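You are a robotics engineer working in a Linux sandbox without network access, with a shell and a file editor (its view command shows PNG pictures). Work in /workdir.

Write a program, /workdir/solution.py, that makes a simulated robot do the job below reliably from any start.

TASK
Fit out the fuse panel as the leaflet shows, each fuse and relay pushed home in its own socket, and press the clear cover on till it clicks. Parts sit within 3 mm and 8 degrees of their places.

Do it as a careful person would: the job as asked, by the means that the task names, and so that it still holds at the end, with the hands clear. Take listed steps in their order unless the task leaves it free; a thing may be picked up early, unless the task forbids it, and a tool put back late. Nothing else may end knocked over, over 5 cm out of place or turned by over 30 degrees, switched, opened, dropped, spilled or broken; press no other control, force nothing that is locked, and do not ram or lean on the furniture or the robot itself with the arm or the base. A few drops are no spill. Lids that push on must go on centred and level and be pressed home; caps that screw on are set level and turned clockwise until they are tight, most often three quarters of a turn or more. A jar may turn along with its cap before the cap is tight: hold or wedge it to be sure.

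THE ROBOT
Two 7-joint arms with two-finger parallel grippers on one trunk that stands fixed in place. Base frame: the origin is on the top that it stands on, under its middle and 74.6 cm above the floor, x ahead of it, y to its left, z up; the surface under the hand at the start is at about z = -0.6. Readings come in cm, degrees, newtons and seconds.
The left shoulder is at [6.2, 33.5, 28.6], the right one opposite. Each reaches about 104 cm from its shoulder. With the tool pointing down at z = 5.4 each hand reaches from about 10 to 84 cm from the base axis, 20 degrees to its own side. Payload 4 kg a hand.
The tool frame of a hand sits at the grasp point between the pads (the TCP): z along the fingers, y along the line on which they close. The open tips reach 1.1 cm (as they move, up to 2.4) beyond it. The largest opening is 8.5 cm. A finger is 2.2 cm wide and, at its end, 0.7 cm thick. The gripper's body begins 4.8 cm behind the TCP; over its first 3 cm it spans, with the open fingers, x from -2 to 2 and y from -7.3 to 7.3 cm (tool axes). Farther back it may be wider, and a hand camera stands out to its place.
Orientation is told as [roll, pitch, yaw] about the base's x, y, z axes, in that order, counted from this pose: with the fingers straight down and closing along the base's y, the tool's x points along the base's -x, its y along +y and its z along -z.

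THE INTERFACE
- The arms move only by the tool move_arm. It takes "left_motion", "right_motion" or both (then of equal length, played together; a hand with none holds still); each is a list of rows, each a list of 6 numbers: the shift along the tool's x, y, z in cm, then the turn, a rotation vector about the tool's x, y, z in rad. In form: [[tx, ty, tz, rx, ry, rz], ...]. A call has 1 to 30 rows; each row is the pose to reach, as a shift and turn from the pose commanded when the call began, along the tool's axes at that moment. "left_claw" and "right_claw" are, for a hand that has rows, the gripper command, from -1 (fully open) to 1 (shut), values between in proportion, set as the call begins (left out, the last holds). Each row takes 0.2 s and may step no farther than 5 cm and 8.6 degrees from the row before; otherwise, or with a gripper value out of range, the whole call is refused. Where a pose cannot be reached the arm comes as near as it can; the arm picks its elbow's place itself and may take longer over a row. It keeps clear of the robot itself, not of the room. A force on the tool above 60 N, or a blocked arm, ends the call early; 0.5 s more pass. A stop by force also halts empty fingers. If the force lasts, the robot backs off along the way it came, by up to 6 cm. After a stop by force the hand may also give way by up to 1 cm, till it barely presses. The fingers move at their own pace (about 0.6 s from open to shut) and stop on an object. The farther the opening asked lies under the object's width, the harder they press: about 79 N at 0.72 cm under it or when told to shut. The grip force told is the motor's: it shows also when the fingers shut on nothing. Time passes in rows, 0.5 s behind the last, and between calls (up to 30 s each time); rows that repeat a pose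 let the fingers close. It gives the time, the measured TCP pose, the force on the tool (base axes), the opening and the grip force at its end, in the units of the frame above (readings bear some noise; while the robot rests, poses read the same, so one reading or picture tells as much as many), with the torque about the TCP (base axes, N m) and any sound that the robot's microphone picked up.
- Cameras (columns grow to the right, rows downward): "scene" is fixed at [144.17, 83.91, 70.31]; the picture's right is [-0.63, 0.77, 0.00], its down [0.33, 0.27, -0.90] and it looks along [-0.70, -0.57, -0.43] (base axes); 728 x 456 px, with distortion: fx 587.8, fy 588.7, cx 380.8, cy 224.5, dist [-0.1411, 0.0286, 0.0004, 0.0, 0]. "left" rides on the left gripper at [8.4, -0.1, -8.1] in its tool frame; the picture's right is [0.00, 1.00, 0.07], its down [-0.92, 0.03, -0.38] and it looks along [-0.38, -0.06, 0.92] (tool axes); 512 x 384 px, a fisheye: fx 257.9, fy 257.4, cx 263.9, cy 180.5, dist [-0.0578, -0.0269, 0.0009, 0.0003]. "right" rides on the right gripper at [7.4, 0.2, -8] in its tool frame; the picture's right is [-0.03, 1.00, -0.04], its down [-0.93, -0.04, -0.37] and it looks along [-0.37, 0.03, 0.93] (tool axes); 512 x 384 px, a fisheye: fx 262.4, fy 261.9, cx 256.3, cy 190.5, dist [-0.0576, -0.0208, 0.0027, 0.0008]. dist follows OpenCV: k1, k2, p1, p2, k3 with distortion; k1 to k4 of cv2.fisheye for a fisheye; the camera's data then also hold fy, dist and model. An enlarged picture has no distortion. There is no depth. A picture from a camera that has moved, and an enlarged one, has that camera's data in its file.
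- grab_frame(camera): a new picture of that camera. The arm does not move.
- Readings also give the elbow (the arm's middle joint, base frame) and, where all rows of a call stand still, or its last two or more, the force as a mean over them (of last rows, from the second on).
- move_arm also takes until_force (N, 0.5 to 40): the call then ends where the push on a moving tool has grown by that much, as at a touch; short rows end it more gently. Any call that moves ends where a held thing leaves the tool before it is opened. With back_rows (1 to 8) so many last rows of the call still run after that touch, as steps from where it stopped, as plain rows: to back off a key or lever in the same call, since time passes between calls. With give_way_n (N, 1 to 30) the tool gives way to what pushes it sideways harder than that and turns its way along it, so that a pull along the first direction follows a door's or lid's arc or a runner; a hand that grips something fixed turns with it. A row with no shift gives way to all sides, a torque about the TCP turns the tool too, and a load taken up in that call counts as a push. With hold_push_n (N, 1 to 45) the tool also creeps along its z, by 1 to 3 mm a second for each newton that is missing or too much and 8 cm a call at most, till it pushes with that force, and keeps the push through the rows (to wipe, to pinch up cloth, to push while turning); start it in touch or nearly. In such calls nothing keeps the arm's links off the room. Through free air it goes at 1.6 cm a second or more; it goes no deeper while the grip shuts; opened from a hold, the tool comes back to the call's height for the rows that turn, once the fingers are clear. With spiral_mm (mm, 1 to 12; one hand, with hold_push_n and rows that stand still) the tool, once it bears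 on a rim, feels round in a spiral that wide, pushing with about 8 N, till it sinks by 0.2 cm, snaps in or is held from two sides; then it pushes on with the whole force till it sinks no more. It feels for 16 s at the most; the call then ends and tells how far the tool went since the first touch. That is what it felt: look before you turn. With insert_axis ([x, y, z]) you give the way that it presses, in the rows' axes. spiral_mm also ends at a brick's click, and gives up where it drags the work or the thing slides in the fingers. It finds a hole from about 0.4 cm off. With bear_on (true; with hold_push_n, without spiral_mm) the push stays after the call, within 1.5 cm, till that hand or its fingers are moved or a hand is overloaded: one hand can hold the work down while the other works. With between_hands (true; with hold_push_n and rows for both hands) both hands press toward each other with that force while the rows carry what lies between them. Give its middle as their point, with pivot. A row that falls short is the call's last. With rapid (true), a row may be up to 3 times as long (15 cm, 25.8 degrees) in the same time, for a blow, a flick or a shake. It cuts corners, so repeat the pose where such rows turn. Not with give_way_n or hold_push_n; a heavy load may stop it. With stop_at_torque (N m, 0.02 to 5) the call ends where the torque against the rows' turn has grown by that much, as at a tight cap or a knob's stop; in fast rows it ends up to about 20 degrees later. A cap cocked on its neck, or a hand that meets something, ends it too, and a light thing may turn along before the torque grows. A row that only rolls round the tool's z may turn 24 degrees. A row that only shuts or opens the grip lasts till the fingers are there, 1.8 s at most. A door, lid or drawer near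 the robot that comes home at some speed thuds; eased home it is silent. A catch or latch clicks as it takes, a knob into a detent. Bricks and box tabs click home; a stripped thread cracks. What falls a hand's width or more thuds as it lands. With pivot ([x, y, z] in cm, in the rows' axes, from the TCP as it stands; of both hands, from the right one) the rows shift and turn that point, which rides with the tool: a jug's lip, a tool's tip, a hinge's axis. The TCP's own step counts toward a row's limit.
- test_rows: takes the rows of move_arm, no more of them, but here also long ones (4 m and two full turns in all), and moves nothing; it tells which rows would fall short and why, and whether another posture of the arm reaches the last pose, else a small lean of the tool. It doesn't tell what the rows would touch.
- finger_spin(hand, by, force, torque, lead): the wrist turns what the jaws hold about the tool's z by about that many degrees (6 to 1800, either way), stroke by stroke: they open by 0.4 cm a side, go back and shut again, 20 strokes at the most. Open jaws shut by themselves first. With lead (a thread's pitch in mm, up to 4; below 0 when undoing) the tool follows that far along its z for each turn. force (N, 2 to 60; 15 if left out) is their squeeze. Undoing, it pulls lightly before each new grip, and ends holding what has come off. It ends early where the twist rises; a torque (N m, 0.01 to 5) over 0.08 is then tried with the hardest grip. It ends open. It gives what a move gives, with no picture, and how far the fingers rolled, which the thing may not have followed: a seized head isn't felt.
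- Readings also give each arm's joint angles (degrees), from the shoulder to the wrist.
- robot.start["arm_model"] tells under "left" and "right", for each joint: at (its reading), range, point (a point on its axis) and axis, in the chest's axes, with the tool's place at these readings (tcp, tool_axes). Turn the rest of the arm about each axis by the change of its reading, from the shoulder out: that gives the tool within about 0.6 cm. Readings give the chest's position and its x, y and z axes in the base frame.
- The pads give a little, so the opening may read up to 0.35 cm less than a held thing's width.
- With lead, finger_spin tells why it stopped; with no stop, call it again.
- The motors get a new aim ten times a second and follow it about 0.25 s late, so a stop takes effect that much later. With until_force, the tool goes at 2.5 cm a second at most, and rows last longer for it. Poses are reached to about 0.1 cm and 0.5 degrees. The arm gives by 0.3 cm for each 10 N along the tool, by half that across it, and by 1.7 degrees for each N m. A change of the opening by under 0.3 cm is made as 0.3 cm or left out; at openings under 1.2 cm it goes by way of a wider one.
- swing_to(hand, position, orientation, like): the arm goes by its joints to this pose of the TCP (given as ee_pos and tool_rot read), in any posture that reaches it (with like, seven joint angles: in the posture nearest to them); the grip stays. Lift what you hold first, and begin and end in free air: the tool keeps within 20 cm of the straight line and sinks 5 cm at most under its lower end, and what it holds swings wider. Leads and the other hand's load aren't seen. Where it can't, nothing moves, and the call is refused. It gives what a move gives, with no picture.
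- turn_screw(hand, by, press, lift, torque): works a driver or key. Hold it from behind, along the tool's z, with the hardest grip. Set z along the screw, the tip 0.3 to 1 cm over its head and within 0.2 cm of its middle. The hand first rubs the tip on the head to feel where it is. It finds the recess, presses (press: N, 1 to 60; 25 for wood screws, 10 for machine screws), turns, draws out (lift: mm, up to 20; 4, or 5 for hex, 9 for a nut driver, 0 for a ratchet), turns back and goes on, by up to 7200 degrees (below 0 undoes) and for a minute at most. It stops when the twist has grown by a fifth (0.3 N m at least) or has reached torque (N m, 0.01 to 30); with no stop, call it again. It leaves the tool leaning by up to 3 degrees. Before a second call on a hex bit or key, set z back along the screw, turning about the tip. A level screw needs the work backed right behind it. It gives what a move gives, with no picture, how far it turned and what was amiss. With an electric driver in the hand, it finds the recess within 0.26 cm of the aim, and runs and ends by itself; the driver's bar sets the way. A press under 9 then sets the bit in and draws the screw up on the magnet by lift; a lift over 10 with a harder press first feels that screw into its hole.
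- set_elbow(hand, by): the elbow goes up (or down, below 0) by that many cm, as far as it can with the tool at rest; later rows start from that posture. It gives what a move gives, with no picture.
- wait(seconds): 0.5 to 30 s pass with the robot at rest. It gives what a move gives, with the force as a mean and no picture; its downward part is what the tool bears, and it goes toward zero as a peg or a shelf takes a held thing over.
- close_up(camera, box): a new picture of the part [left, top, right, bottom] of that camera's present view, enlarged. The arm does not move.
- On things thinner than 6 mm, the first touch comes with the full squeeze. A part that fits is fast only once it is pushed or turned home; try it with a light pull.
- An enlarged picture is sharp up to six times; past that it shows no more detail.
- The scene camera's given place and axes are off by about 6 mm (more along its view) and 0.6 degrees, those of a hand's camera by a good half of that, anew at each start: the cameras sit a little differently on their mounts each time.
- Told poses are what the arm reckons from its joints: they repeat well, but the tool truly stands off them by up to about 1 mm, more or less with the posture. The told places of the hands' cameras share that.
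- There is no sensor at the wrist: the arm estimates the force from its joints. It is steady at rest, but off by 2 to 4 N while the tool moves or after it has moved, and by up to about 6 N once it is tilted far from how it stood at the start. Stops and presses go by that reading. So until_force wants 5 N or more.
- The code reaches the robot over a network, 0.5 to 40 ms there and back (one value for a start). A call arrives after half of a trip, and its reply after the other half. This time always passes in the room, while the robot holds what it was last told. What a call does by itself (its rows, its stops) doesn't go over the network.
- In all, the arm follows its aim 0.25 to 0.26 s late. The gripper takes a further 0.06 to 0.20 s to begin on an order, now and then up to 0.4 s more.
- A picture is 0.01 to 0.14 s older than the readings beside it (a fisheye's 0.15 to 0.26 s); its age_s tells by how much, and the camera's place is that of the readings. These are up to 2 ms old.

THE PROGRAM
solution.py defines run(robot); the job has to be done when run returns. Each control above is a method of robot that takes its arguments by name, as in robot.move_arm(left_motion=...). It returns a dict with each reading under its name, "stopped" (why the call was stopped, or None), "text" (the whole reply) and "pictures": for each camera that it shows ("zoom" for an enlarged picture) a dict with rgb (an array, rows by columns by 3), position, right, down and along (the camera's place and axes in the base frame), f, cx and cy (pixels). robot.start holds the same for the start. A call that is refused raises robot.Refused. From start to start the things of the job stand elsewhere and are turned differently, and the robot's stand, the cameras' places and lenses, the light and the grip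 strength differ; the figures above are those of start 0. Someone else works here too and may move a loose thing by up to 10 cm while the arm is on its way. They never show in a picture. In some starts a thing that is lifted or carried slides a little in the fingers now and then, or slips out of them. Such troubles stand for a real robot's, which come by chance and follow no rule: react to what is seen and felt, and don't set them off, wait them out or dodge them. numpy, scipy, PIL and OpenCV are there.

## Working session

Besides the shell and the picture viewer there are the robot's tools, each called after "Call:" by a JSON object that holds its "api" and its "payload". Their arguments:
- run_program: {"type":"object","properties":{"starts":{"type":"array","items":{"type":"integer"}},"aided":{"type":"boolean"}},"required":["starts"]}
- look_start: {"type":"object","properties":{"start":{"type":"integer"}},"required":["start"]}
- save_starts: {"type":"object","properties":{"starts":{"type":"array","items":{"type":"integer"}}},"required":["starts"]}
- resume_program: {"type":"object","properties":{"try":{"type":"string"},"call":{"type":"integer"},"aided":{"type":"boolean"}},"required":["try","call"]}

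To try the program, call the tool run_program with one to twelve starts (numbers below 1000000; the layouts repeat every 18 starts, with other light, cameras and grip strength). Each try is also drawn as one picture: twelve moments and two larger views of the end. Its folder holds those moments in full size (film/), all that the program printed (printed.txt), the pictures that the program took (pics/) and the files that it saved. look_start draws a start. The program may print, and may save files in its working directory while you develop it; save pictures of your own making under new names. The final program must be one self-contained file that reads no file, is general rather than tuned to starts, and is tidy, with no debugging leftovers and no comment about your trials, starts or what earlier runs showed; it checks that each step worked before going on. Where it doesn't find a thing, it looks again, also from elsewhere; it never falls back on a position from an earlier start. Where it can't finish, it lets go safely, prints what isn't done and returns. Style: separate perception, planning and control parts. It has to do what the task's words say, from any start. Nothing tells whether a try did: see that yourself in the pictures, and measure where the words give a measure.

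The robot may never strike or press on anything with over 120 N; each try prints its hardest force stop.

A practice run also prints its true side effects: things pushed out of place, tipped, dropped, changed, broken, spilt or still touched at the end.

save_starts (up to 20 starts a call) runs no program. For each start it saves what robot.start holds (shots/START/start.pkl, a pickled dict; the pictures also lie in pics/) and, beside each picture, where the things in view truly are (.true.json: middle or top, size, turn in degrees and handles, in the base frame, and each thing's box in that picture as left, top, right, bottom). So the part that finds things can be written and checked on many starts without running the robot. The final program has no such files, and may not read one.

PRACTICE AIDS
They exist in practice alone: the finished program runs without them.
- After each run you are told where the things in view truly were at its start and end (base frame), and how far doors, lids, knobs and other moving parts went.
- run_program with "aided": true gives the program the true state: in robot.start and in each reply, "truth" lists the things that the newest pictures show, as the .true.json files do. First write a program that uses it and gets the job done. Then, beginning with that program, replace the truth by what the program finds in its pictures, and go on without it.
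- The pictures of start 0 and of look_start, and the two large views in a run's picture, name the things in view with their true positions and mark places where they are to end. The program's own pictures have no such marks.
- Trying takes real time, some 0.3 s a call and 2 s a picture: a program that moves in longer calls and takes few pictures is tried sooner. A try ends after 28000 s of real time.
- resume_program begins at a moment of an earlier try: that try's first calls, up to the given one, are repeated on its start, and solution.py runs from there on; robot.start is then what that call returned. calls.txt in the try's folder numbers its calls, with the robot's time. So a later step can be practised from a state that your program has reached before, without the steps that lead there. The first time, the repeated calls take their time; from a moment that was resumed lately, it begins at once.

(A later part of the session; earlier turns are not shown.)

```bash
cd /workdir && cat src/40_arm.py src/41_workplace.py
```

```text
# ======================================================================================
# Control: one arm with its gripper and camera
# ======================================================================================

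FULL_OPENING = 8.5


class Arm:
    def __init__(self, robot, side):
        self.robot, self.side = robot, side
        self.kinematics = Kinematics(robot.start, side)
        self._read(robot.start)
        self.aim = self.tool
        self.start_view = View(robot.start["pictures"][side])
        self.told_camera = inverse(self.tool) @ self.start_view.told
        self.camera = Camera()
        self.load_balls = HAND_BALLS[:0]

    def _read(self, reply):
        self.tool = tool_pose(reply, self.side)
        self.joints = np.radians(reply[f"{self.side}_joint angles"])
        self.opening = reply[f"{self.side}_opening"]
        self.squeeze = reply[f"{self.side}_finger_force"]
        self.force = np.array(reply[f"{self.side}_force"], float)
        self.stopped = reply.get("stopped")
        self.heard = " ".join(line for line in reply.get("text", "").split("\n") if "heard" in line)

    @property
    def camera_place(self):
        return (self.told_camera @ self.camera.mount)[:3, 3]

    @property
    def hand_balls(self):
        spread = 1 + 0.16 * max(self.opening - 3.5, 0) * np.outer([2, 2, 1, 1] + [0] * 6, [0, 1, 0, 0])
        return np.vstack([HAND_BALLS * spread, self.load_balls])

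    def bulk(self):
        """Boxes for the arm as it stands."""
        rods, tool = arm_rods(self.kinematics, self.joints)
        return [Box.rod(*rod) for rod in rods] + [Box.between(tool, (-3, -5, -15), (8, 5, 1), 2.5)]

    def wait(self, seconds=0.5):
        self._read(self.robot.wait(seconds=seconds))

    def travel(self, tool, joints, boxes):
        """Goes round the boxes, by the joints, to a pose in a given posture."""
        route = plan_route(self.kinematics, self.joints, joints, boxes, self.hand_balls)
        if route is None:
            raise Trouble("no free way for the arm")
        stages = [stage for a, b in zip([self.joints] + route, route) for stage in swing_stages(self.kinematics, a, b)]
        for count, stage in enumerate(stages, 1):
            target = tool if count == len(stages) else self.kinematics.forward(stage)[0]
            angles = Rotation.from_matrix(target[:3, :3] @ TOOL_DOWN).as_euler("xyz", degrees=True)
            try:
                self._read(self.robot.swing_to(hand=self.side, position=target[:3, 3].tolist(),
                                               orientation=angles.tolist(), like=np.degrees(stage).tolist()))
            except self.robot.Refused as refusal:
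                raise Trouble(f"a swing was refused: {refusal}") from None
            self._settle_aim(target)
            if not self.arrived:
                raise Trouble(f"a swing fell short: {self.stopped}")

    def _settle_aim(self, target):
        distance, degrees = difference(self.tool, target)
        self.arrived = not self.stopped and distance < 0.4 and degrees < 2.0
        self.aim = target if self.arrived else self.tool

    def move(self, target, opening=None, speed=15.0, rest=0, **options):
        """Goes straight to a pose at a speed in cm/s, then stands still for some rows."""
        step = inverse(self.aim) @ target
        row = np.r_[step[:3, 3], rotation_vector(step[:3, :3])]
        count = int(np.clip(np.ceil(max(norm(row[:3]) * 5 / speed, norm(row[3:]) / 0.13)), 1, 30 - rest))
        options[f"{self.side}_motion"] = [(row * min(k / count, 1)).tolist() for k in range(1, count + rest + 1)]
        if opening is not None:
            options[f"{self.side}_claw"] = float(np.clip(1 - 2 * opening / FULL_OPENING, -1, 1))
        try:
            self._read(self.robot.move_arm(**options))
        except self.robot.Refused as refusal:
            raise Trouble(f"a move was refused: {refusal}") from None
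        self._settle_aim(target)
        if "hold_push_n" in options:
            self.aim = self.tool

    def set_opening(self, opening):
        self.move(self.aim, opening)

    def pixel(self, point):
        return self.start_view.project(point, self.tool @ self.told_camera @ self.camera.mount)

    def whole_view(self):
        return View(self.robot.grab_frame(camera=self.side)["pictures"][self.side], self.camera)

    def enlarge(self, low, high):
        low, high = (np.clip(corner, 0, self.start_view.size) for corner in (low, high))
        if (high - low).min() < 16:
            raise Trouble("the place is out of the camera's view")
        reply = self.robot.close_up(camera=self.side, box=[float(v) for v in (*low, *high)])
        return View(reply["pictures"]["zoom"], self.camera)

    def close_up(self, point, radius):
        """An enlarged picture of a ball about a point."""
        pixels = self.pixel(point + radius * unit(grid(*[[-1, 0, 1]] * 3)))
        middle, half = (pixels.min(0) + pixels.max(0)) / 2, np.ptp(pixels, axis=0).max() / 2
        return self.enlarge(middle - half, middle + half)

    def wide_views(self):
        """Most of what the camera sees above the fingers, in two halves."""
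        views = []
        for way in (-1, 1):
            corners = self.camera_place + np.array([(0.42, 0.8 * way, 1), (-0.48, -0.08 * way, 1)]) @ SIGHT_AXES.T
            pixels = self.pixel(transform(self.tool, corners))
            views.append(self.enlarge(pixels.min(0), pixels.max(0)))
        return views
# ======================================================================================
# Control: moving about the workplace and looking at it
# ======================================================================================

class Workplace:
    """What is known of the bench, and the moves by which the robot gets to know it. One arm works at a time."""

    def __init__(self, robot):
        self.start_views = [View(picture) for picture in robot.start["pictures"].values()]
        self.arms = [Arm(robot, side) for side in ("left", "right")]
        self.arm = None
        self.stand = robot_stand([arm.kinematics.shoulder for arm in self.arms])
        self.fixtures = [Box.between(np.eye(4), (-60, -150, -20), (160, 150, 25))]      # until the bench is surveyed
        self.floor = []
        self.panel, self.labels, self.panel_views, self.sightings = None, [], [], {}
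        self.loose, self.placed = [], {}

    def clutter(self, arm, without=None):
        things = [thing for thing in (*self.loose, *self.placed.values()) if thing is not without]
        return (self.stand + self.fixtures + [box for thing in things for box in thing.boxes(thing.frame)]
                + [box for other in self.arms if other is not arm for box in other.bulk()])

    def obstacles(self, arm, without=None):
        return self.clutter(arm, without) + self.floor

    def go_to_any(self, arm, tools, costs):
        """Goes to the cheapest of the poses that can be reached, if any."""
        boxes = self.obstacles(arm)
        free = gaps(boxes, carried(tools, arm.hand_balls)).min(1) > 2.0
        tools, costs = tools[free], costs[free]
        for _, k, joints in itertools.islice(best_postures(arm.kinematics, tools[:, None], costs, arm.joints, boxes), 4):
            try:
                arm.travel(tools[k], joints[0], boxes)
                return True
            except Trouble as trouble:
                print(f"Trying another way: {trouble}")
        return False

    def park(self, arm):
        spots = np.array([(22, 60, 42), (35, 55, 45)]) * [1, np.sign(arm.kinematics.shoulder[1]), 1]
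        tools = pose(turn(Z, np.arange(0, 360, 30)) @ TOOL_DOWN, spots[:, None]).reshape(-1, 4, 4)
        self.go_to_any(arm, tools, np.repeat([0.0, 10.0], 12))

    def use(self, arm):
        """Makes an arm the working one; its camera is calibrated the first time."""
        if arm is not self.arm:
            self.park(next(other for other in self.arms if other is not arm))
            self.arm = arm
        if arm.camera.palette is None:
            self._sight_panel()
            self._calibrate()

    def look_from(self, side, target, distances, spare=4.0):
        """Brings the camera before a target, as nearly from the given side as it can."""
        arm = self.arm
        tools, costs = view_poses(arm.camera_place, target, unit(side), distances)
        eyes = transform(tools, [arm.camera_place])[:, 0]
        clear = in_sight(eyes, target, self.stand, spare)
        if self.floor:
            clear &= in_sight(eyes, target + Z, self.fixtures, 0.0)
        arrived = self.go_to_any(arm, tools[clear], costs[clear])
        arm.wait()
        return arrived

    # ---- the panel

    def find_panel(self):
        score, self.panel = max((search_panel(view) for view in self.start_views), key=lambda found: found[0])
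        for arm, spot in itertools.product(self.arms, ((50, 20, 0), (30, 0, 0), (60, 45, 0))):
            if score < 0.6:
                self.arm = arm
                if self.look_from(Z, np.multiply(spot, [1, np.sign(arm.kinematics.shoulder[1]), 1]), (60, 52)):
                    score, self.panel = search_panel(arm.whole_view())
                self.park(arm)
        if score < 0.6:
            raise Trouble("the fuse panel is nowhere to be seen")
        # The first arm is the one that stands nearer, and rather before the leaflet than behind it.
        self.arms.sort(key=lambda arm: norm(arm.kinematics.shoulder - self.panel.centre) + 0.3 * arm.kinematics.shoulder @ self.panel.frame[:3, 1])
        self.arm = None
        self.use(self.arms[0])

    def _sight_panel(self):
        outward = unit((self.panel.centre - self.arm.kinematics.shoulder) * [1, 1, 0])
        sightings = self.sightings.setdefault(self.arm.camera, [])
        for azimuth_deg in (180, 90, 0, -90, -135, 135, 45, -45):
            if len(sightings) < 4 and self.look_from(Z + 0.7 * turn(Z, azimuth_deg) @ outward, self.panel.centre, (38, 44, 50, 56), 8):
                self._add_sighting()
        if len(sightings) < 3:
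            raise Trouble("the panel's pads could not be made out")

    def _add_sighting(self):
        sighting = sight_panel(self.arm.close_up(self.panel.centre, 12.5), self.panel)
        if sighting:
            self.sightings[self.arm.camera].append(sighting)

    def _calibrate(self):
        self.panel, mounts = calibrate(self.sightings, self.panel)
        for camera, mount in mounts.items():
            camera.mount = mount
            camera.palette = Palette([view for view, _, _ in self.sightings[camera]], self.panel)

    def read_panel(self):
        if not self.look_from(Z, self.panel.centre, (36, 42, 50), 8):
            raise Trouble("the panel's labels could not be looked at")
        self.panel_views = [self.arm.close_up(spot, 6.0) for spot in self.panel.place(grid((-4.5, 4.5), (-4.5, 0.0), [0]))]
        self.labels = read_labels(self.panel_views, self.panel) + ["cover"]

    # ---- the loose things

    def survey(self, viewpoints):
        """Wide views of the bench round the panel, each from where most that is new can be seen."""
        arm, views = self.arm, []
        cells = self.panel.place(grid(range(-48, 49, 4), range(-32, 37, 4), [-PANEL_HEIGHT]))
        tools, times_seen = survey_poses(arm.camera_place, self.panel), np.zeros(len(cells))
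        for _ in range(viewpoints):
            gain = covered(tools, arm.camera_place, cells) @ 0.45 ** times_seen
            if self.go_to_any(arm, tools, 25 * (1 - gain / gain.max())):
                arm.wait()
                views += arm.wide_views()
                eye = views[-1].position
                times_seen += covered(arm.tool, arm.camera_place, cells) & in_sight(eye, cells, self.stand + arm.bulk()[:2])
                tools = tools[norm(transform(tools, [arm.camera_place])[:, 0] - eye) > 10]
                if not self.floor and covered(arm.tool, arm.camera_place, self.panel.centre[None])[0]:
                    self._add_sighting()
        return views

    def take_stock(self):
        """Finds the panel, what its labels ask for, the parts, the cover and all that is in the way."""
        self.find_panel()
        views = self.survey(7)
        self._calibrate()
        self.read_panel()
        panel = self.panel
        candidates = find_things(views, self.labels, panel.bench, panel, [])
        self.floor = [Box.between(np.eye(4), (-200, -200, -20), (200, 200, panel.bench + 0.05))]
        self.loose = choose_parts(candidates, self.labels)
        self._map_fixtures(views, [thing for thing in self.loose if thing.quality > 0.6 or thing.kind == "cover"])
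        self._confirm(candidates, self.labels, [])
        self._map_fixtures(views, self.loose)

    def _map_fixtures(self, views, things):
        solids = self.stand + self.panel.boxes() + [box for thing in things for box in thing.boxes(thing.frame)]
        racks = find_racks(views, self.panel, solids)
        self.fixtures = self.panel.boxes() + racks + [Relief(views, self.panel, solids + racks)]

    def lies_squarely(self, thing):
        return any(abs(thing.centre[2] - self.panel.bench - rest[2, 3]) < 0.05 and abs(thing.frame[2, :3] @ rest[2, :3]) > 0.9995
                   for rest in thing.rests)

    def _is_plain(self, thing):
        """Whether the wide views leave no doubt about what a thing is and how it lies."""
        alone = min(box.distance(thing.centre) for box in self.clutter(self.arm, thing)) > 3.0
        return thing.quality > 0.6 and alone and self.lies_squarely(thing) and thing.kind not in ("pump", "horn")

    def _confirm(self, candidates, kinds, others):
        """Chooses among the candidates, looking closely at each chosen one that is in doubt."""
        inspected = []
        while True:
            chosen = choose_parts(candidates, kinds)
            self.loose = others + chosen
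            doubtful = [thing for thing in chosen if thing not in inspected and not self._is_plain(thing)]
            if not doubtful:
                return chosen
            inspected.append(min(doubtful, key=lambda thing: norm(thing.centre - self.arm.tool[:3, 3])))
            self.inspect(inspected[-1])

    def inspect(self, thing):
        """Looks at a thing from several sides, the first of them its top's, and finds its pose anew."""
        is_cover, views = thing.kind == "cover", []
        first = unit(thing.frame[:3, 2] * [1, 1, 0] + 0.01 * (thing.centre - self.panel.centre) * [1, 1, 0])
        for azimuth_deg in (0, 100, -100):
            if self.look_from(Z + 0.8 * turn(Z, azimuth_deg) @ first, thing.centre, (34, 42, 50) if is_cover else (24, 32, 42, 52), 1.5):
                views.append(self.arm.close_up(thing.centre, thing.radius + 1.5))
                fit = fit_lying(views, thing, thing.centre, self.panel.bench, self.panel)
                if len(views) == 2 and fit[0] > (0.5 if is_cover else 0.7):
                    break
        if views:
            if not is_cover:
                leaning_fit = fit_anyhow(views, thing, thing.centre, self.panel)
                fit = leaning_fit if leaning_fit[0] > fit[0] + 0.05 else fit
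            thing.quality, thing.frame = fit
            thing.hue = measure_hue(views, thing)
            if thing.kind in ("pump", "horn"):
                thing.horn_evidence = horn_evidence(views, thing, self.panel, self.labels, self.panel_views)
        return views

    def search(self, kind, spot):
        """Looks for a missing thing, first round the spot where it last was, then all over the bench."""
        views = []
        for stage in ("near", "near", "all") if spot is not None else ("all",):
            if stage == "all":
                views = self.survey(9)
            else:
                for side in (Y, -Y) if views else (X, -X):
                    if self.look_from(Z + 0.35 * self.panel.frame[:3, :3] @ side, np.r_[spot[:2], self.panel.bench], (42, 50)):
                        views += self.arm.wide_views()
            others, known = list(self.loose), [*self.loose, *self.placed.values()]
            candidates = [thing for level in (self.panel.bench, self.panel.centre[2])
                          for thing in find_things(views, [kind], level, self.panel, known)]
            if any(thing.quality > 0.52 for thing in self._confirm(candidates, [kind], others)):
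                return
            self.loose = others
        raise Trouble("it is nowhere to be seen")
```

```bash
cd /workdir && cat src/42_skills.py src/50_job.py; cat dev/rec.py dev/dbg.py dev/build.sh dev/lg.sh
```

```text
# ======================================================================================
# Control: taking, laying down, inserting and pushing home
# ======================================================================================

ENTRY_SHARE = 0.45      # of its stroke, a thing goes in under a light push
LIGHT_PUSH, FIRM_PUSH = 9, 42


class Fitter:
    def __init__(self, place):
        self.place = place
        self.held, self.grip, self.width = None, None, None
        self.last_seen = {}

    @property
    def arm(self):
        return self.place.arm

    def _views_of(self, thing, centre):
        return self.arm.wide_views() if thing.kind == "cover" else [self.arm.close_up(centre, thing.radius + 0.8)]

    def _lose(self, thing, spot):
        self.last_seen[thing.kind] = spot
        if thing in self.place.loose:
            self.place.loose.remove(thing)

    # ---- choosing what to do

    def plan(self, thing, socket):
        """A transfer straight into the socket or, failing that, to a handier place; and which of both it is."""
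        place = self.place
        seats = both_ways_round(thing.seat(socket, ENTRY_SHARE * thing.stroke))
        for skews_deg, arm in itertools.product(([0], [15, -15, 28, -28]), place.arms):
            boxes = place.obstacles(arm, thing)
            plan = plan_transfer(arm, thing, seats, boxes, True)
            if plan:
                return plan, True
            handy = handy_poses(thing, arm, place.arms[0], place.panel, place.clutter(place.arms[0], thing))
            for skew_deg in skews_deg:
                plan = plan_transfer(arm, thing, handy, boxes, False, skew_deg)
                if plan:
                    return plan, False
        raise Trouble("the fingers cannot get at it")

    # ---- taking and holding

    def _look_again(self, thing):
        """Checks from close by that the thing still lies where the plan has it, and sharpens its pose."""
        place, before = self.place, thing.frame
        views = self._views_of(thing, thing.centre)
        if place.lies_squarely(thing):
            quality, frame = fit_lying(views, thing, thing.centre, place.panel.bench, place.panel)
        else:
            quality, frame = best_fit(views, thing, [before], (0.3, 0.3, 0.01, 0.3, 0.3, 2))
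        note("look", thing, quality, frame, views)
        if quality < 0.4:
            self._lose(thing, thing.centre)
            raise Trouble("it is no longer where it was seen")
        thing.frame = min(both_ways_round(frame), key=lambda way: difference(way, before)[1])
        distance, degrees = difference(thing.frame, before)
        if distance > 0.5 or degrees > 7:
            raise Trouble("it lies a little differently")

    def take(self, plan):
        place, arm, thing = self.place, plan.arm, plan.thing
        high, hover, _, _ = pick_path(thing.frame @ plan.skew @ plan.grip)
        arm.travel(high, plan.joints, place.obstacles(arm))
        arm.move(hover, plan.opening, rest=3)
        self._look_again(thing)
        _, _, tool, lifted = pick_path(thing.frame @ plan.skew @ plan.grip)
        arm.move(backed_off(tool, 3.5))
        arm.move(tool, until_force=9)
        if difference(arm.tool, tool)[0] > 0.3:
            thing.quality = 0.0
            raise Trouble("the fingers were stopped on the way to it")
        arm.set_opening(0.0)
        if not -0.45 < arm.opening - plan.width < 0.2:
            arm.set_opening(plan.opening)
            thing.quality = 0.0
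            raise Trouble("the fingers did not close on it")
        place.loose.remove(thing)
        self.held, self.width = thing, plan.width
        self.grip = plan.grip @ pose(position=(inverse(tool) @ arm.tool)[:3, 3] * [1, 0, 1])
        points = transform(inverse(self.grip), np.vstack([box.surface(3.0) for box in thing.boxes(np.eye(4))]))
        arm.load_balls = np.c_[points, np.full(len(points), 0.5)]
        arm.move(lifted, speed=10, rest=2)
        self._check_grip()

    def _check_hold(self):
        if self.arm.opening < self.width - 0.55:
            raise Trouble("it has slipped out of the fingers")

    def _check_grip(self):
        """Sees how the thing sits in the fingers; tells by how much it has shifted."""
        self._check_hold()
        thing, before = self.held, self.arm.tool @ inverse(self.grip)
        views = self._views_of(thing, before[:3, 3])
        quality, thing.frame = fit_in_hand(views, thing, self.arm.tool, self.grip)
        note("hand", thing, quality, thing.frame, views, before, self.arm.tool)
        if quality < 0.3:
            raise Trouble("it cannot be made out in the fingers")
        self.grip = inverse(thing.frame) @ self.arm.tool
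        return norm(transform(thing.frame, thing.skin()) - transform(before, thing.skin())).max()

    def _carry(self, targets):
        """Brings the held thing over the best of the target poses, and returns that."""
        boxes = self.place.obstacles(self.arm)
        placing = plan_placing(self.arm, self.grip, self.width, targets, boxes)
        if placing is None:
            raise Trouble("it sits awkwardly in the fingers")
        target, joints = placing
        self.arm.travel(place_path(target @ self.grip)[0], joints, boxes)
        return target

    def _let_go(self, gap):
        arm, thing = self.arm, self.held
        self.held, arm.load_balls = None, HAND_BALLS[:0]
        arm.set_opening(self.width + gap)
        arm.move(shifted(arm.aim, LIFT * Z), speed=10)
        return thing

    def lay_down(self, targets):
        target = self._carry(targets)
        self.arm.move(shifted(target, 1.5 * Z) @ self.grip)
        self.arm.move(shifted(target, 0.03 * Z) @ self.grip, until_force=7)
        self._check_hold()
        self.held.frame = target
        self.place.loose.append(self.held)
        self._let_go(1.3)

    # ---- fitting

    def _push(self, force, spiral_mm):
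        self.arm.move(self.arm.aim, rest=2, hold_push_n=force, spiral_mm=spiral_mm, insert_axis=(-self.arm.aim[2, :3]).tolist())

    def insert(self, index, targets):
        """Stands the held thing in its socket with a light push, and lets go of it."""
        arm, thing, socket = self.arm, self.held, self.place.panel.socket(index)
        target = self._carry(targets)
        socket = pose(target[:3, :3], socket[:3, 3])
        for aside in (0, 0.25, -0.25):
            for _ in range(2):
                arm.move(thing.seat(socket, -1.2) @ self.grip, rest=2)
                if self._check_grip() < 0.3:
                    break
                if not is_clear(place_path(shifted(target, 0.4 * Z) @ self.grip), [self.width], self.place.obstacles(arm)):
                    raise Trouble("it has slid in the fingers")
            arm.move(thing.seat(socket @ pose(position=aside * X), -0.2) @ self.grip, speed=4)
            self._push(LIGHT_PUSH, 4)
            self._check_hold()
            tip = transform(inverse(socket) @ arm.tool @ inverse(self.grip), [thing.tip * Z])[0]
            note("tip", thing, tip, arm)
            if tip[2] < -0.25 and norm(tip[:2]) < 0.6:
                thing.frame = thing.seat(socket, min(-tip[2], thing.stroke))
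                self.place.placed[index] = thing
                self._let_go(RELEASE_GAP)
                return
        raise Trouble("it did not find its socket")

    def push_home(self, index):
        """Takes a thing that stands in its socket squarely from above, and pushes till it snaps in."""
        place, arm = self.place, self.arm
        thing, socket = place.placed[index], place.panel.socket(index)
        width = 2 * thing.half[0]
        reach = min(2 * thing.half[2] - 0.55, 1.6)
        grips = both_ways_round(pose(turn(Z, 90) @ TOOL_DOWN, (thing.half[2] - reach + fingertip(width)) * Z))
        paths = place_path(thing.frame @ grips)
        boxes = place.obstacles(arm)
        _, way, joints = next(best_postures(arm.kinematics, paths, np.zeros(2), arm.joints, boxes), (None, None, None))
        if way is None:
            raise Trouble("its socket is out of reach")
        arm.travel(paths[way, 0], joints[0], boxes)
        arm.move(shifted(paths[way, 1], 7 * Z), width + 0.9, rest=3)
        views = self._views_of(thing, thing.centre)
        quality, frame = fit_in_socket(views, thing, socket)
        note("socket", thing, quality, frame, views)
        if quality < 0.35:
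            self._lose(place.placed.pop(index), thing.centre)
            raise Trouble("it does not stand in its socket")
        arm.move(shifted(paths[way, 1], 2 * Z))
        arm.move(paths[way, 1], until_force=9)
        arm.set_opening(0.0)
        gripped = abs(arm.opening - width + 0.12) < 0.35
        if gripped:
            self._push(FIRM_PUSH, 2)
        snapped = "snap" in arm.heard or "click" in arm.heard
        note("home", thing, (arm.tool[2, 3] - (thing.seat(socket, thing.stroke) @ grips[0])[2, 3]), arm)
        arm.set_opening(width + 0.9)
        arm.move(shifted(arm.aim, LIFT * Z))
        if not gripped:
            self._lose(place.placed.pop(index), thing.centre)
            raise Trouble("it does not stand in its socket")
        if not snapped:
            raise Trouble("it did not snap in")
        thing.frame = thing.seat(socket, thing.stroke)

    def recover(self):
        """Leaves the hand empty and in free air."""
        place, arm, thing = self.place, self.arm, self.held
        if gaps(place.obstacles(arm), carried(arm.tool, arm.hand_balls)).min() < 3.0:
            arm.move(shifted(arm.tool, 6 * Z), speed=6)
        if thing is None:
            return
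        arm.wait()
        for _ in range(2):
            try:
                self._check_hold()
                return self.lay_down(handy_poses(thing, arm, place.arms[0], place.panel, place.clutter(arm)))
            except Trouble as trouble:
                print(f"Laying it down: {trouble}")
        self._lose(thing, (arm.tool @ inverse(self.grip))[:3, 3])
        if arm.opening > self.width - 0.55:
            arm.move(shifted(arm.aim, -30 * Z), until_force=7)
        self._let_go(1.3)

    def advance(self, index):
        """Takes the next step for a socket; tells whether its thing is home."""
        place = self.place
        kind, socket = place.labels[index], place.panel.socket(index)
        if index in place.placed:
            place.use(place.arms[0])
            self.push_home(index)
            return True
        if not any(thing.kind == kind for thing in place.loose) or kind in self.last_seen:
            place.search(kind, self.last_seen.pop(kind, None))
        thing = next(thing for thing in place.loose if thing.kind == kind)
        if thing.quality == 0.0:
            place.inspect(thing)
            if thing.quality < 0.45:
                self._lose(thing, thing.centre)
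                raise Trouble("it is no longer where it was seen")
        plan, inserting = self.plan(thing, socket)
        place.use(plan.arm)
        self.take(plan)
        if inserting:
            self.insert(index, plan.targets)
        else:
            self.lay_down(plan.targets)
            place.loose.insert(0, place.loose.pop())
        return False

    def fit(self, index):
        for _ in range(14):
            try:
                if self.advance(index):
                    return True
            except Trouble as trouble:
                print(f"{self.place.labels[index]}: {trouble}")
                self.recover()
        return False
# ======================================================================================
# The job
# ======================================================================================

LEAFLET_ORDER = (*RELAYS, *FUSES, "cover")


def run(robot):
    place = Workplace(robot)
    fitter = Fitter(place)
    try:
        place.take_stock()
    except Trouble as trouble:
        print(f"Nothing is fitted: {trouble}.")
        return
    to_do = sorted(range(len(place.labels)), key=lambda index: LEAFLET_ORDER.index(place.labels[index]))
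    try:
        for index in list(to_do):
            if (place.labels[index] != "cover" or to_do == [index]) and fitter.fit(index):
                to_do.remove(index)
    except Trouble as trouble:
        print(f"Stopping: {trouble}.")
    place.park(place.arm)
    if to_do:
        print("Not fitted:", ", ".join(place.labels[index] for index in to_do))
    else:
        print("All relays and fuses are home, and the cover is on.")

import pickle, zlib
class Recorder:
    def __init__(self, robot):
        self.r=robot; self.start=robot.start; self.Refused=robot.Refused; self.n=0; self.log=open('log.txt','w'); self.truth=robot.start.get('truth'); self.time=0
    def __getattr__(self,name):
        def call(**kw):
            try: rep=getattr(self.r,name)(**kw)
            except self.Refused as e:
                self.log.write(f'REFUSED {name} {e}\n'); raise
            self.n+=1; self.time=rep.get('time',self.time); self.last=rep
            if rep.get('truth'): self.truth=rep['truth']
            side=kw.get('hand') or ('left' if 'left_motion' in kw else 'right' if 'right_motion' in kw else None)
            if side:
                extra=[l for l in rep['text'].split('\n') if not l.startswith(('left_','right_','chest','time','left joints','right joints'))]
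                opt={k:(np.round(v,2).tolist() if not isinstance(v,str) else v) for k,v in kw.items() if not k.endswith('motion') and k not in('hand','orientation','insert_axis')}
                self.log.write(f"{self.n} t={self.time} {name} {side} {opt} -> {rep[side+'_ee_pos']} {rep[side+'_tool_rot']} F{rep[side+'_force']} op {rep[side+'_opening']} {rep[side+'_finger_force']} q{np.round(rep[side+'_joint angles']).astype(int).tolist()} {extra}\n"); self.log.flush()
            return rep
        return call
def pack(v):
    d=dict(v.__dict__); d['rgb']=cv2.imencode('.jpg',v.rgb,[cv2.IMWRITE_JPEG_QUALITY,97,cv2.IMWRITE_JPEG_SAMPLING_FACTOR,cv2.IMWRITE_JPEG_SAMPLING_FACTOR_444])[1]; d['camera']=(v.camera.mount,dict(v.camera.palette.__dict__)); return d
_run=run; _G={}
def _log(*a):
    r=_G['r']; r.log.write('## '+' '.join(str(x) for x in a)+'\n'); r.log.flush()
def _true(thing,F):
    T=_G['r'].truth
    if not T or thing.kind=='cover': return ''
    c=transform(F,[[0,0,-thing.stroke/2]])[0]; t=min(T,key=lambda t:norm(c-t['centre']))
    return f"vs {t['name'].split()[0]} d{(c-t['centre']).round(2)} tilt {np.degrees(np.arccos(np.clip(F[2,2],-1,1))):.0f}/{t['tilt']}"
def _keep(tag,**d):
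    d['views']=[pack(v) for v in d['views']]; p=_G['p'].panel; d['panel']=(p.centre,p.yaw,p.scale); d['truth']=_G['r'].truth
    if 'thing' in d: d['thing']=(d['thing'].kind,d['thing'].hue,d['thing'].frame)
    pickle.dump(d,open(f"v{_G['r'].n:04d}_{tag}.pkl",'wb'))
def note(tag,thing,*a):
    if tag in('look','hand','socket'):
        q,F,views=a[:3]; ref=a[3] if tag=='hand' else thing.frame; F=min(both_ways_round(F),key=lambda w:difference(w,ref)[1]); D=inverse(ref)@F
        _log(tag,thing.kind,f'q{q:.2f} dtip{(transform(D,[thing.tip*Z])[0]-thing.tip*Z).round(2)} rot{np.degrees(rotation_vector(D[:3,:3])).round(1)}',_true(thing,F))
        _keep(tag,thing=thing,views=views,F=F,ref=ref,tool=_G['p'].arm.tool)
    else: _log(tag,thing.kind,np.round(a[0],2),a[1].heard)
def _wrap(cls,name,after):
    f=getattr(cls,name)
    def g(self,*a,**k):
        r=f(self,*a,**k); after(self,r,*a); return r
    setattr(cls,name,g)
_wrap(Workplace,'__init__',lambda s,r,*a:_G.update(p=s))
_wrap(Workplace,'inspect',lambda s,r,t:(_log('inspect',t.kind,f'q{t.quality:.2f}',len(r),t.centre.round(1),_true(t,t.frame),round(getattr(t,'horn_evidence',0),2)),_keep('inspect',thing=t,views=r,F=t.frame)))
_wrap(Workplace,'survey',lambda s,r,n:_keep('survey',views=r))
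_wrap(Workplace,'read_panel',lambda s,r:(_keep('panel',views=s.panel_views),_log('labels',' '.join(s.labels).replace(' A',''),s.panel.centre.round(2),round(s.panel.scale,3),round(s.panel.bench,2))))
_wrap(Fitter,'plan',lambda s,r,t,k:_log('plan',t.kind,t.centre.round(1),r[0].arm.side,'insert' if r[1] else 'relocate','xyz'[abs(r[0].grip[:3,1]).argmax()],f'tilt {np.degrees(np.arccos(min(1,-(t.frame@r[0].grip)[2,2]))):.0f} cost {r[0].cost:.0f}'))
_print=print
def print(*a): _log('PRINT',*a); _print(_G['r'].n,*a)
def run(robot):
    import time; np.set_printoptions(suppress=True)
    _G['r']=r=Recorder(robot); _run(r); print(f'sim {r.time:.0f} cpu {time.process_time():.0f}')
#!/bin/bash
# build.sh [dev files...]
cd /workdir
python - "$@" <<'P'
import glob,sys
parts=[open(f).read().strip('\n') for f in sorted(glob.glob('src/*.py'))+['dev/'+f for f in sys.argv[1:]]]
open('solution.py','w').write('\n\n\n'.join(parts)+'\n')
P
python -c "import ast;ast.parse(open('solution.py').read())" && wc -l solution.py
#!/bin/bash
# lg.sh run from to
awk -v a=$2 -v b=$3 '/^[0-9]/{n=$1} n>=a && n<=b' /workdir/runs/$1/log.txt | sed "s/move_arm/mv/; s/'position': \[[^]]*\], //; s/'like': \[[^]]*\]//; s/left_//g; s/'//g; s/{} //; s/ \[\]$//; s/, / /g" | cut -c1-${4:-260}
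```

```bash
cd /workdir && cat src/13_shape.py src/14_find.py
```

```text
# ======================================================================================
# Perception: the pose of a thing of known shape, from its edges in one or more views
# ======================================================================================

def spread(low, high, spacing):
    count = max(int(round((high - low) / spacing)), 1)
    return low + (high - low) * (np.arange(count) + 0.5) / count


def box_edges(centre, half, spacing):
    """Samples of a box's edges: point, direction and the normals of the two faces, (n, 4, 3)."""
    edges = []
    for (along, a, b), way_a, way_b in itertools.product(((X, Y, Z), (Y, Z, X), (Z, X, Y)), (1, -1), (1, -1)):
        corner = centre + (way_a * a + way_b * b) * half
        reach = 0.92 * along @ half
        edges += [(corner + along * t, along, way_a * a, way_b * b) for t in spread(-reach, reach, spacing)]
    return np.array(edges)


class Thing:
    """Something to be fitted. Its frame is at the middle of the body that the fingers take, z up as fitted."""

    def __init__(self, kind, half, rounding, hue=0.0):
        self.kind, self.half, self.rounding, self.hue = kind, half, rounding, hue
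        self.is_fuse = kind in FUSES
        self.frame, self.quality = None, 0.0
        self.faces = np.array([((normal + np.roll(np.abs(normal), 1) * a + np.roll(np.abs(normal), 2) * b) * half, normal)
                               for normal in np.vstack([np.eye(3), -np.eye(3)]) for a, b in grid(*[[-0.6, 0.6]] * 2)])
        self.coarse_edges, self.edges = (np.vstack([box_edges(0 * Z, half - rounding, spacing), self.other_edges(spacing)])
                                         for spacing in (0.5, 0.2))

    @property
    def centre(self):
        return self.frame[:3, 3]

    def seat(self, socket, depth):
        """The pose in which the thing has entered a socket by a depth; at its full stroke it is home."""
        return socket @ pose(position=(-self.tip - depth) * Z)

    def skin(self):
        """Points on the surface, in the thing's frame."""
        return np.vstack([box.surface(self.radius / 6) for box in self.boxes(np.eye(4))])

    def hidden(self, points, eyes):
        """Whether the body stands between points and eyes, all in the thing's frame."""
        rays = eyes - points + 1e-9
        a, b = (-self.half - points) / rays, (self.half - points) / rays
        return np.maximum(np.minimum(a, b).max(-1), 0) < np.maximum(a, b).min(-1)

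    def edge_weights(self, edges, eyes):
        """1 for an edge on the outline, less for one between two faces in view, 0 for a hidden one."""
        rays = eyes - edges[:, 0]
        facing = ((rays * edges[:, 2]).sum(-1) > 0).astype(int) + ((rays * edges[:, 3]).sum(-1) > 0)
        weights = np.array([0.0, 1.0, 0.4])[facing]
        pin = ~edges[:, 2].any(1)
        weights[..., pin] = ~self.hidden(edges[pin, 0], eyes)
        return weights


class Part(Thing):
    """A fuse or relay; x runs across its flat pins."""
    radius, cell = 3.0, 0.13

    def __init__(self, kind, scale, hue):
        if kind in FUSES:
            half, pins, pin_half, pin_length = (0.45, 1.46, 1.075), grid([0], [-0.815, 0.815]), 0.41, 1.27
        else:
            half, pins, pin_half, pin_length = (1.2, 1.4, 1.25), grid([-0.71, 0.71], [-0.75, 0.75]), 0.32, 1.11
        half = np.multiply(half, scale)
        self.pins, self.pin_half, self.stroke = pins * scale, pin_half * scale, pin_length * scale
        self.tip = -half[2] - self.stroke
        self.pin_spots = np.array([(x, y, z) for x, y in self.pins for z in spread(self.tip, -half[2], 0.4)])
        self.rests = [pose(turn(Y, -90), half[0] * Z), pose(turn(X, 90), half[1] * Z)][:1 if kind in FUSES else 2]
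        super().__init__(kind, half, 0.12 if kind in FUSES else 0.16, hue)

    def other_edges(self, spacing):
        edges = []
        for x, y in self.pins:
            edges += [((x, y + way * self.pin_half, z), Z, 0 * Z, 0 * Z)
                      for way in (1, -1) for z in spread(self.tip + 0.15, -self.half[2] - 0.05, spacing)]
            edges += [((x, y + t, self.tip), Y, 0 * Z, 0 * Z) for t in spread(-0.2, 0.2, spacing)]
        return np.array(edges)

    def boxes(self, frame):
        reach = np.abs(self.pins).max(0) + [0.05, self.pin_half]
        return [Box(frame, self.half), Box.between(frame, (*-reach, self.tip), (*reach, 0))]


class Cover(Thing):
    """The clear cover. Its body is the handle, which runs along y."""
    radius, cell = 13.5, 0.2

    def __init__(self, scale):
        half, self.shell = np.multiply((0.69, 3.0, 0.85), scale), np.multiply((7.32, 10.12, 1.95), scale)
        self.tip, self.stroke = -half[2] - 2 * self.shell[2], LEDGE_DEPTH * scale
        self.pin_spots = np.zeros((0, 3))
        self.rests = [pose(position=-self.tip * Z)]
        super().__init__("cover", half, 0.3)

    def other_edges(self, spacing):
        return box_edges((self.tip + self.shell[2]) * Z, self.shell, 3 * spacing)

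    def boxes(self, frame):
        return [Box(frame, self.half), Box(frame @ pose(position=(self.tip + self.shell[2]) * Z), self.shell)]


def edge_channels(rgb):
    logs = np.log(rgb.astype(np.float32) + 30)
    mean = logs.mean(-1, keepdims=True)
    return 0.6 * mean + 1.6 * (logs - mean)


class Patch:
    """The picture of the surroundings of a point, square to the line of sight, in cells of one size."""

    def __init__(self, view, centre, cells, cell):
        self.centre, self.cell, self.eye = centre, cell, view.position
        self.distance = norm(centre - self.eye)
        along = unit(centre - self.eye)
        right = unit(np.cross(view.frame[:3, 1], along))
        self.axes = np.stack([right, np.cross(along, right), along], -1)
        steps = np.arange(-3 * cells - 1, 3 * cells + 2) * cell / 3
        rgb, shown = view.sample(view.rgb, sheet(pose(self.axes, centre), steps, steps))
        self.rgb = cv2.resize(rgb, (2 * cells + 1,) * 2, interpolation=cv2.INTER_AREA)
        self.shown = shown[1::3, 1::3]

    def cells(self, offsets):
        local = offsets @ self.axes
        return local[..., :2] / (1 + local[..., 2:] / self.distance) / self.cell

    def edges(self):
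        """Edge strength times the cosine and the sine of twice the edge's direction."""
        channels = edge_channels(self.rgb)
        dx, dy = cv2.Scharr(channels, -1, 1, 0) / 16, cv2.Scharr(channels, -1, 0, 1) / 16
        level = cv2.dilate((dx * dx + dy * dy).sum(-1), np.ones((3, 3))) + 0.07 ** 2
        return [1.4 * cv2.GaussianBlur(a.sum(-1) / level * self.shown, (0, 0), 0.7) for a in (dy * dy - dx * dx, -2 * dx * dy)]


def match_scores(view, part, axes, centres):
    """How well the shape explains the view, for each orientation (rows) and place (columns)."""
    middle, cell = centres.mean(0), part.cell
    window, reach = int(part.radius / cell), int(1.15 * norm(centres - middle).max() / cell) + 1
    patch = Patch(view, middle, window + reach, cell)
    colours = Colours(view, patch.rgb)
    layers = np.array(patch.edges() + [colours.body(part) * patch.shown, colours.pale * patch.shown], np.float32)
    side = layers.shape[1]

    def indices(points, layer):
        cells = np.clip(np.rint(patch.cells(points @ np.swapaxes(axes, 1, 2))), -window, window).astype(int) + side // 2
        return (layer * side + cells[..., 1]) * side + cells[..., 0]

    eyes = ((patch.eye - middle) @ axes)[:, None]
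    edges = part.coarse_edges
    along = edges[:, 1] @ np.swapaxes(axes, 1, 2) @ patch.axes[:, :2]
    angle = 2 * np.arctan2(along[..., 1], along[..., 0])
    seen = part.edge_weights(edges, eyes)
    on_edges = seen * norm(along)
    areas = part.half.prod() / np.abs(part.faces[:, 1] @ part.half)
    on_body = 1.2 * areas * np.maximum((unit(eyes - part.faces[:, 0]) * part.faces[:, 1]).sum(-1), 0)
    on_pins = ~part.hidden(part.pin_spots, eyes) * (0.15 + 0.85 * np.abs(unit(eyes)[..., 0]))
    weights = np.hstack([on_edges * np.cos(angle), on_edges * np.sin(angle), on_body, on_pins]).astype(np.float32)
    places = np.hstack([indices(points, layer) for layer, points in
                        enumerate((edges[:, 0], edges[:, 0], part.faces[:, 0], part.pin_spots))])
    used, columns = np.unique(places.ravel(), return_inverse=True)
    templates = csr_matrix((weights.ravel(), columns, np.arange(len(axes) + 1) * weights.shape[1]))
    templates.eliminate_zeros()
    shifts = np.clip(np.rint(patch.cells(centres - middle)), -reach, reach).astype(int) @ [1, side]
    shifts, which = np.unique(shifts, return_inverse=True)
    full = (np.hstack([on_edges * seen, 0 * seen, on_body, on_pins]) * patch.shown.ravel()[places % side ** 2]).sum(1) + 8
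    return (templates @ layers.ravel()[used[:, None] + shifts] / np.float32(full[:, None]))[:, which]


def best_matches(views, part, axes, centres, count):
    """The best few clearly different poses among all these orientations at all these places."""
    scores = sum(match_scores(view, part, axes, centres) for view in views) / len(views)
    places, best = scores.argmax(1), scores.max(1)
    matches = []
    while len(matches) < count and best.max() > -1:
        index = best.argmax()
        matches.append((best[index], pose(axes[index], centres[places[index]])))
        alike = np.einsum("nij,ij->nj", axes, axes[index])
        best[(np.abs(alike[:, 0]) > 0.9) & (alike[:, 2] > 0.9)] = -1
    return matches


def edge_misses(view, channels, part, frame, reach):
    """For the edge samples in view: their places, normals, how far off the picture has them, and their weights."""
    edges = part.edges
    weights = part.edge_weights(edges, transform(inverse(frame), [view.position]))
    points, rays = transform(frame, edges[:, 0]), transform(frame, edges[:, 0]) - view.position
    normals = np.cross(edges[:, 1] @ frame[:3, :3].T, unit(rays))
    lengths, normals = norm(normals), unit(normals)
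    outward = (unit(edges[:, 2] + edges[:, 3]) @ frame[:3, :3].T * normals).sum(1)
    rounding = part.rounding * (np.abs(edges[:, 0]) < part.half).all(1)
    points = points + normals * (rounding * np.where(weights == 1, np.sign(outward), outward))[:, None]
    keep = (weights > 0) & (lengths > 0.25)
    points, normals = points[keep], normals[keep]
    grain = max(norm(rays).mean() / view.focal[0], 0.03)
    offsets = np.arange(-reach - 2 * grain, reach + 2.01 * grain, grain / 2)
    profiles, shown = view.sample(channels, points[:, None] + normals[:, None] * offsets[:, None])
    slopes = 5 * norm(ndimage.gaussian_filter1d(profiles, 1.3, axis=1, order=1, mode="nearest"))
    crests = slopes == ndimage.maximum_filter1d(slopes, 3, axis=1)
    merit = crests * slopes / (slopes + 0.15) * np.exp(-0.7 * (offsets / (reach + grain)) ** 2)
    near = np.abs(np.arange(len(offsets)) - merit.argmax(1)[:, None]) <= 1
    misses, contrast = peak(slopes * near, offsets)
    return points, normals, misses, weights[keep] ** 2 * lengths[keep] * shown.all(1), ramp(contrast, 0.02, 0.08), grain


def refine(views, part, frame, freedom, axes=np.eye(3), reaches=(0.3, 0.2, 0.12, 0.08, 0.08)):
    """Moves a pose onto the edges in the views; returns it and the share of its edges that are there.

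    The freedom tells how far it may be off along and about the given axes, in cm and degrees.
    """
    channels = [edge_channels(view.rgb) for view in views]
    stiffness = np.kron(np.eye(2), axes.T) / np.r_[freedom[:3], np.radians(freedom[3:])][:, None]
    moved = np.zeros(6)
    for reach in reaches:
        rows, wanted, shares = [stiffness], [-stiffness @ moved], []
        for view, image in zip(views, channels):
            points, normals, misses, weights, found, grain = edge_misses(view, image, part, frame, reach)
            trust = np.sqrt(weights * found / (1 + (misses / (0.4 * reach)) ** 2)) / grain
            rows.append(np.hstack([normals, np.cross(points - frame[:3, 3], normals)]) * trust[:, None])
            wanted.append(misses * trust)
            shares.append((weights * found * ramp(np.abs(misses), 0.06 + 0.6 * grain, 0.02 + 0.3 * grain)).sum() / max(weights.sum(), 20))
        step = np.linalg.lstsq(np.vstack(rows), np.concatenate(wanted), rcond=None)[0]
        frame = pose(rotation(step[3:]) @ frame[:3, :3], frame[:3, 3] + step[:3])
        moved += step
    return frame, np.mean(shares)


def isolation(view, part, frame):
    """The share of the body's outline beyond which its colour does not go on."""
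    patch = Patch(view, frame[:3, 3], 36, 0.1)
    corners = patch.cells(grid(*[[-1, 1]] * 3) * part.half @ frame[:3, :3].T) + 36
    body = cv2.fillConvexPoly(np.zeros((73, 73), np.uint8), cv2.convexHull(np.rint(corners).astype(np.int32)), 1)
    beyond = ndimage.distance_transform_edt(1 - body) - ndimage.distance_transform_edt(body)
    channels = edge_channels(patch.rgb)
    own = np.median(channels[beyond < -1], 0)
    return ramp(norm(channels[(beyond > 3) & (beyond < 7)] - own), 0.1, 0.25).mean()


def best_fit(views, part, frames, freedom, axes=np.eye(3), solids=()):
    """Refines each pose and returns the best one's quality, from 0 to about 1, and the pose."""
    fits = []
    for frame in frames:
        frame, share = refine(views, part, frame, freedom, axes)
        (match, _), = best_matches(views, part, frame[None, :3, :3], frame[None, :3, 3], 1)
        isolated = np.mean([isolation(view, part, frame) for view in views])
        overlap = -min([solid.distance(transform(frame, part.skin())).min() for solid in solids], default=0)
        fits.append(((share + match) / 2 * min(isolated + 0.15, 1) * ramp(overlap, 1.2, 0.25), frame))
    return max(fits, key=lambda fit: fit[0])


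def all_orientations(step_deg=13):
    """Evenly spread orientations, without the half turn about z that leaves a part the same."""
    count = int(41253 / step_deg ** 2)
    tilts = turn(Z, 137.508 * np.arange(count)) @ turn(Y, np.degrees(np.arccos(np.linspace(1, -1, count))))
    return (tilts[:, None] @ turn(Z, spread(0, 180, step_deg))).reshape(-1, 3, 3)


def fit_lying(views, part, spot, level, panel, reach=1.2):
    """The best pose of a thing that lies squarely at a level near a spot."""
    steps, frames = np.arange(-reach, reach + 0.01, 0.125), []
    yaws = turn(Z, spread(0, 360, min(6, 30 / part.radius)))
    for rest in part.rests:
        centres = grid(spot[0] + steps, spot[1] + steps, [level + rest[2, 3]])
        frames += [frame for _, frame in best_matches(views, part, yaws @ rest[:3, :3], centres, 2)]
    return best_fit(views, part, frames, (1, 1, 0.004, 0.1, 0.1, 20), solids=panel.boxes())


def fit_anyhow(views, part, spot, panel, reach=1.4):
    """The best pose of a part that may stand or lean in any way near a spot."""
    offsets = grid(*[np.arange(-reach, reach + 0.01, 0.2)] * 3)
    matches = best_matches(views, part, all_orientations(), spot + offsets[norm(offsets) < 1.15 * reach], 10)
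    return best_fit(views, part, [frame for _, frame in matches], (1, 1, 0.5, 20, 20, 20), solids=panel.boxes())


def fit_in_hand(views, part, tool, grip):
    """The pose of a held thing, which may have slid or turned between the pads."""
    frame = tool @ inverse(grip)
    axes = turn(tool[:3, 1], np.arange(-40, 41, 12 / part.radius)) @ frame[:3, :3]
    steps = np.arange(-1.2, 1.21, 0.15)
    centres = frame[:3, 3] + grid(steps, [-0.12, 0, 0.12], steps) @ tool[:3, :3].T
    as_taken = best_fit(views, part, [frame], (0.03, 0.03, 0.03, 0.3, 0.6, 0.3), tool[:3, :3])
    slid = best_fit(views, part, [frame] + [frame for _, frame in best_matches(views, part, axes, centres, 2)],
                    (0.5, 0.05, 0.5, 0.5, 10, 0.5), tool[:3, :3])
    return slid if slid[0] > as_taken[0] + 0.04 else as_taken


def fit_in_socket(views, part, socket):
    """The pose of a thing that stands in a socket, however deep."""
    centres = np.array([part.seat(socket, depth)[:3, 3] for depth in np.arange(-0.2, part.stroke + 0.1, 0.1)])
    (_, frame), = best_matches(views, part, socket[None, :3, :3], centres, 1)
    return best_fit(views, part, [frame], (0.05, 0.05, 0.3, 2, 2, 1), socket[:3, :3])
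# ======================================================================================
# Perception: finding the loose parts and telling them apart
# ======================================================================================

Face = collections.namedtuple("Face", "view spot kind hue")


def faces_in(view, level):
    """Evenly coloured patches that have the size of a part or of the cover's handle."""
    rgb = cv2.GaussianBlur(view.rgb, (0, 0), 0.9)
    channels, colours = edge_channels(rgb), Colours(view, rgb)
    even = sum(cv2.Scharr(channels, -1, *way) ** 2 for way in ((1, 0), (0, 1))).sum(-1) < 1.3 ** 2
    for kind, mask, height, lengths in (("20 A", colours.vivid, 1.0, (1.6, 4.4)), ("fan", colours.dark, 2.0, (1.6, 4.8)),
                                        ("horn", colours.pale, 2.0, (1.6, 5.4)), ("cover", 1 - colours.vivid - colours.pale, 5.0, (4.2, 7.0))):
        _, labels, stats, middles = cv2.connectedComponentsWithStats(np.uint8(even & (mask > 0.5)), connectivity=4)
        for k in np.flatnonzero(stats[1:, 4] > 20) + 1:
            spot = view.on_level(middles[k], level + height)
            grain = norm(spot - view.position) / view.focal[0]
            corners = np.cumsum(stats[k, :4].reshape(2, 2), 0)
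            if 0.8 < stats[k, 4] * grain ** 2 < 14 and view.shows(corners, 3).all():
                inside = labels == k
                short, long = np.sort(cv2.minAreaRect(cv2.findNonZero(np.uint8(inside)))[1]) * grain
                if short > 0.5 and lengths[0] < long < lengths[1] and (kind != "cover" or long > 1.8 * short):
                    yield Face(view, spot, kind, colours.mean_hue(inside))


def seed_groups(views, level):
    """The faces of all views, grouped by place and colour; the best attested group comes first."""
    faces = [face for view in views for face in faces_in(view, level)]
    alike = np.array([[a.kind == b.kind and norm(a.spot - b.spot) < 1.9 and (a.kind not in FUSES or hue_gap(a.hue, b.hue) < 14)
                       for a in faces] for b in faces])
    while alike.any():
        members = np.flatnonzero(alike[alike.sum(1).argmax()])
        alike[members] = alike[:, members] = False
        yield [faces[k] for k in members]


def measure_hue(views, part):
    """A fuse's hue, where possible from the faces that the light does not wash out."""
    hues, weights = [], []
    for view in views:
        colours = Colours(view, Patch(view, part.centre, 15, 0.1).rgb)
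        hues.append((colours.hue - part.hue + 180) % 360 - 180)
        weights.append((colours.vivid > 0.9) * np.where(colours.washed_out, 0.01, 1) * (np.abs(hues[-1]) < 55))
    hues, weights = np.ravel(hues), np.ravel(weights)
    order = hues.argsort()
    return part.hue + hues[order][np.searchsorted(weights[order].cumsum(), weights.sum() / 2)] * (weights.sum() > 0)


def may_be(thing, kind):
    """Whether a face or a thing has about the colour of a kind."""
    if thing.kind in FUSES and kind in FUSES:
        return hue_gap(thing.hue, HUES_DEG[kind]) < 40
    return thing.kind == kind or {thing.kind, kind} == {"pump", "horn"}


def find_things(views, kinds, level, panel, known):
    """All that lies at about a level and looks like one of the kinds, other than the known things."""
    found = []
    for group in seed_groups(views, level):
        face, spot = group[0], np.mean([face.spot for face in group], 0)
        showing = list(dict.fromkeys(face.view for face in group))
        buried = panel.boxes()[0].distance(np.r_[spot[:2], level + 1]) < 0.3
        explained = any(norm(spot - thing.centre) < 2.3 and thing.quality > 0.5 and may_be(face, thing.kind)
                        for thing in [*found, *known])
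        attested = len(showing) >= 0.3 * sum(view.shows(view.project(spot), 25) for view in views)
        kind = next((kind for kind in kinds if may_be(face, kind)), None)
        if buried or explained or not attested or not kind:
            continue
        thing = Cover(panel.scale) if kind == "cover" else Part(kind, panel.scale, face.hue)
        thing.quality, thing.frame = fit_lying(showing[:3], thing, spot, level, panel)
        if thing.quality < 0.6 and kind != "cover" and len(showing) > 1:
            quality, frame = fit_anyhow(showing[:3], thing, spot + 0.4 * Z, panel)
            if quality > thing.quality:
                thing.quality, thing.frame = quality, frame
        if thing.quality > 0.4:
            thing.hue = measure_hue(showing, thing)
            found.append(thing)
    return found


def choose_parts(candidates, kinds):
    """Picks the best candidate for each of the kinds, as far as there is one, and names it so."""
    distinct = []
    for thing in sorted(candidates, key=lambda thing: -thing.quality):
        if thing.quality > 0.4 and all(norm(thing.centre - other.centre) > 1.9 for other in distinct):
            distinct.append(thing)

    def merit(thing, kind, cast_deg):
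        if thing.is_fuse and kind in FUSES:
            return thing.quality * max(1 - (hue_gap(thing.hue, HUES_DEG[kind] + cast_deg) / 40) ** 2, 0)
        return thing.quality * (thing.kind == kind or {thing.kind, kind} == {"pump", "horn"})

    choices = []
    for cast_deg in range(-15, 16, 5):
        merits = np.reshape([merit(thing, kind, cast_deg) for thing in distinct for kind in kinds], (-1, len(kinds)))
        rows, columns = linear_sum_assignment(-merits)
        choices.append((merits[rows, columns].sum(), [(r, c) for r, c in zip(rows, columns) if merits[r, c] > 0.3]))
    pairs = max(choices)[1]
    for row, column in pairs:
        distinct[row].kind = kinds[column]
    return [distinct[row] for row, _ in pairs]


def horn_evidence(views, relay, panel, labels, panel_views):
    return 0.0
```

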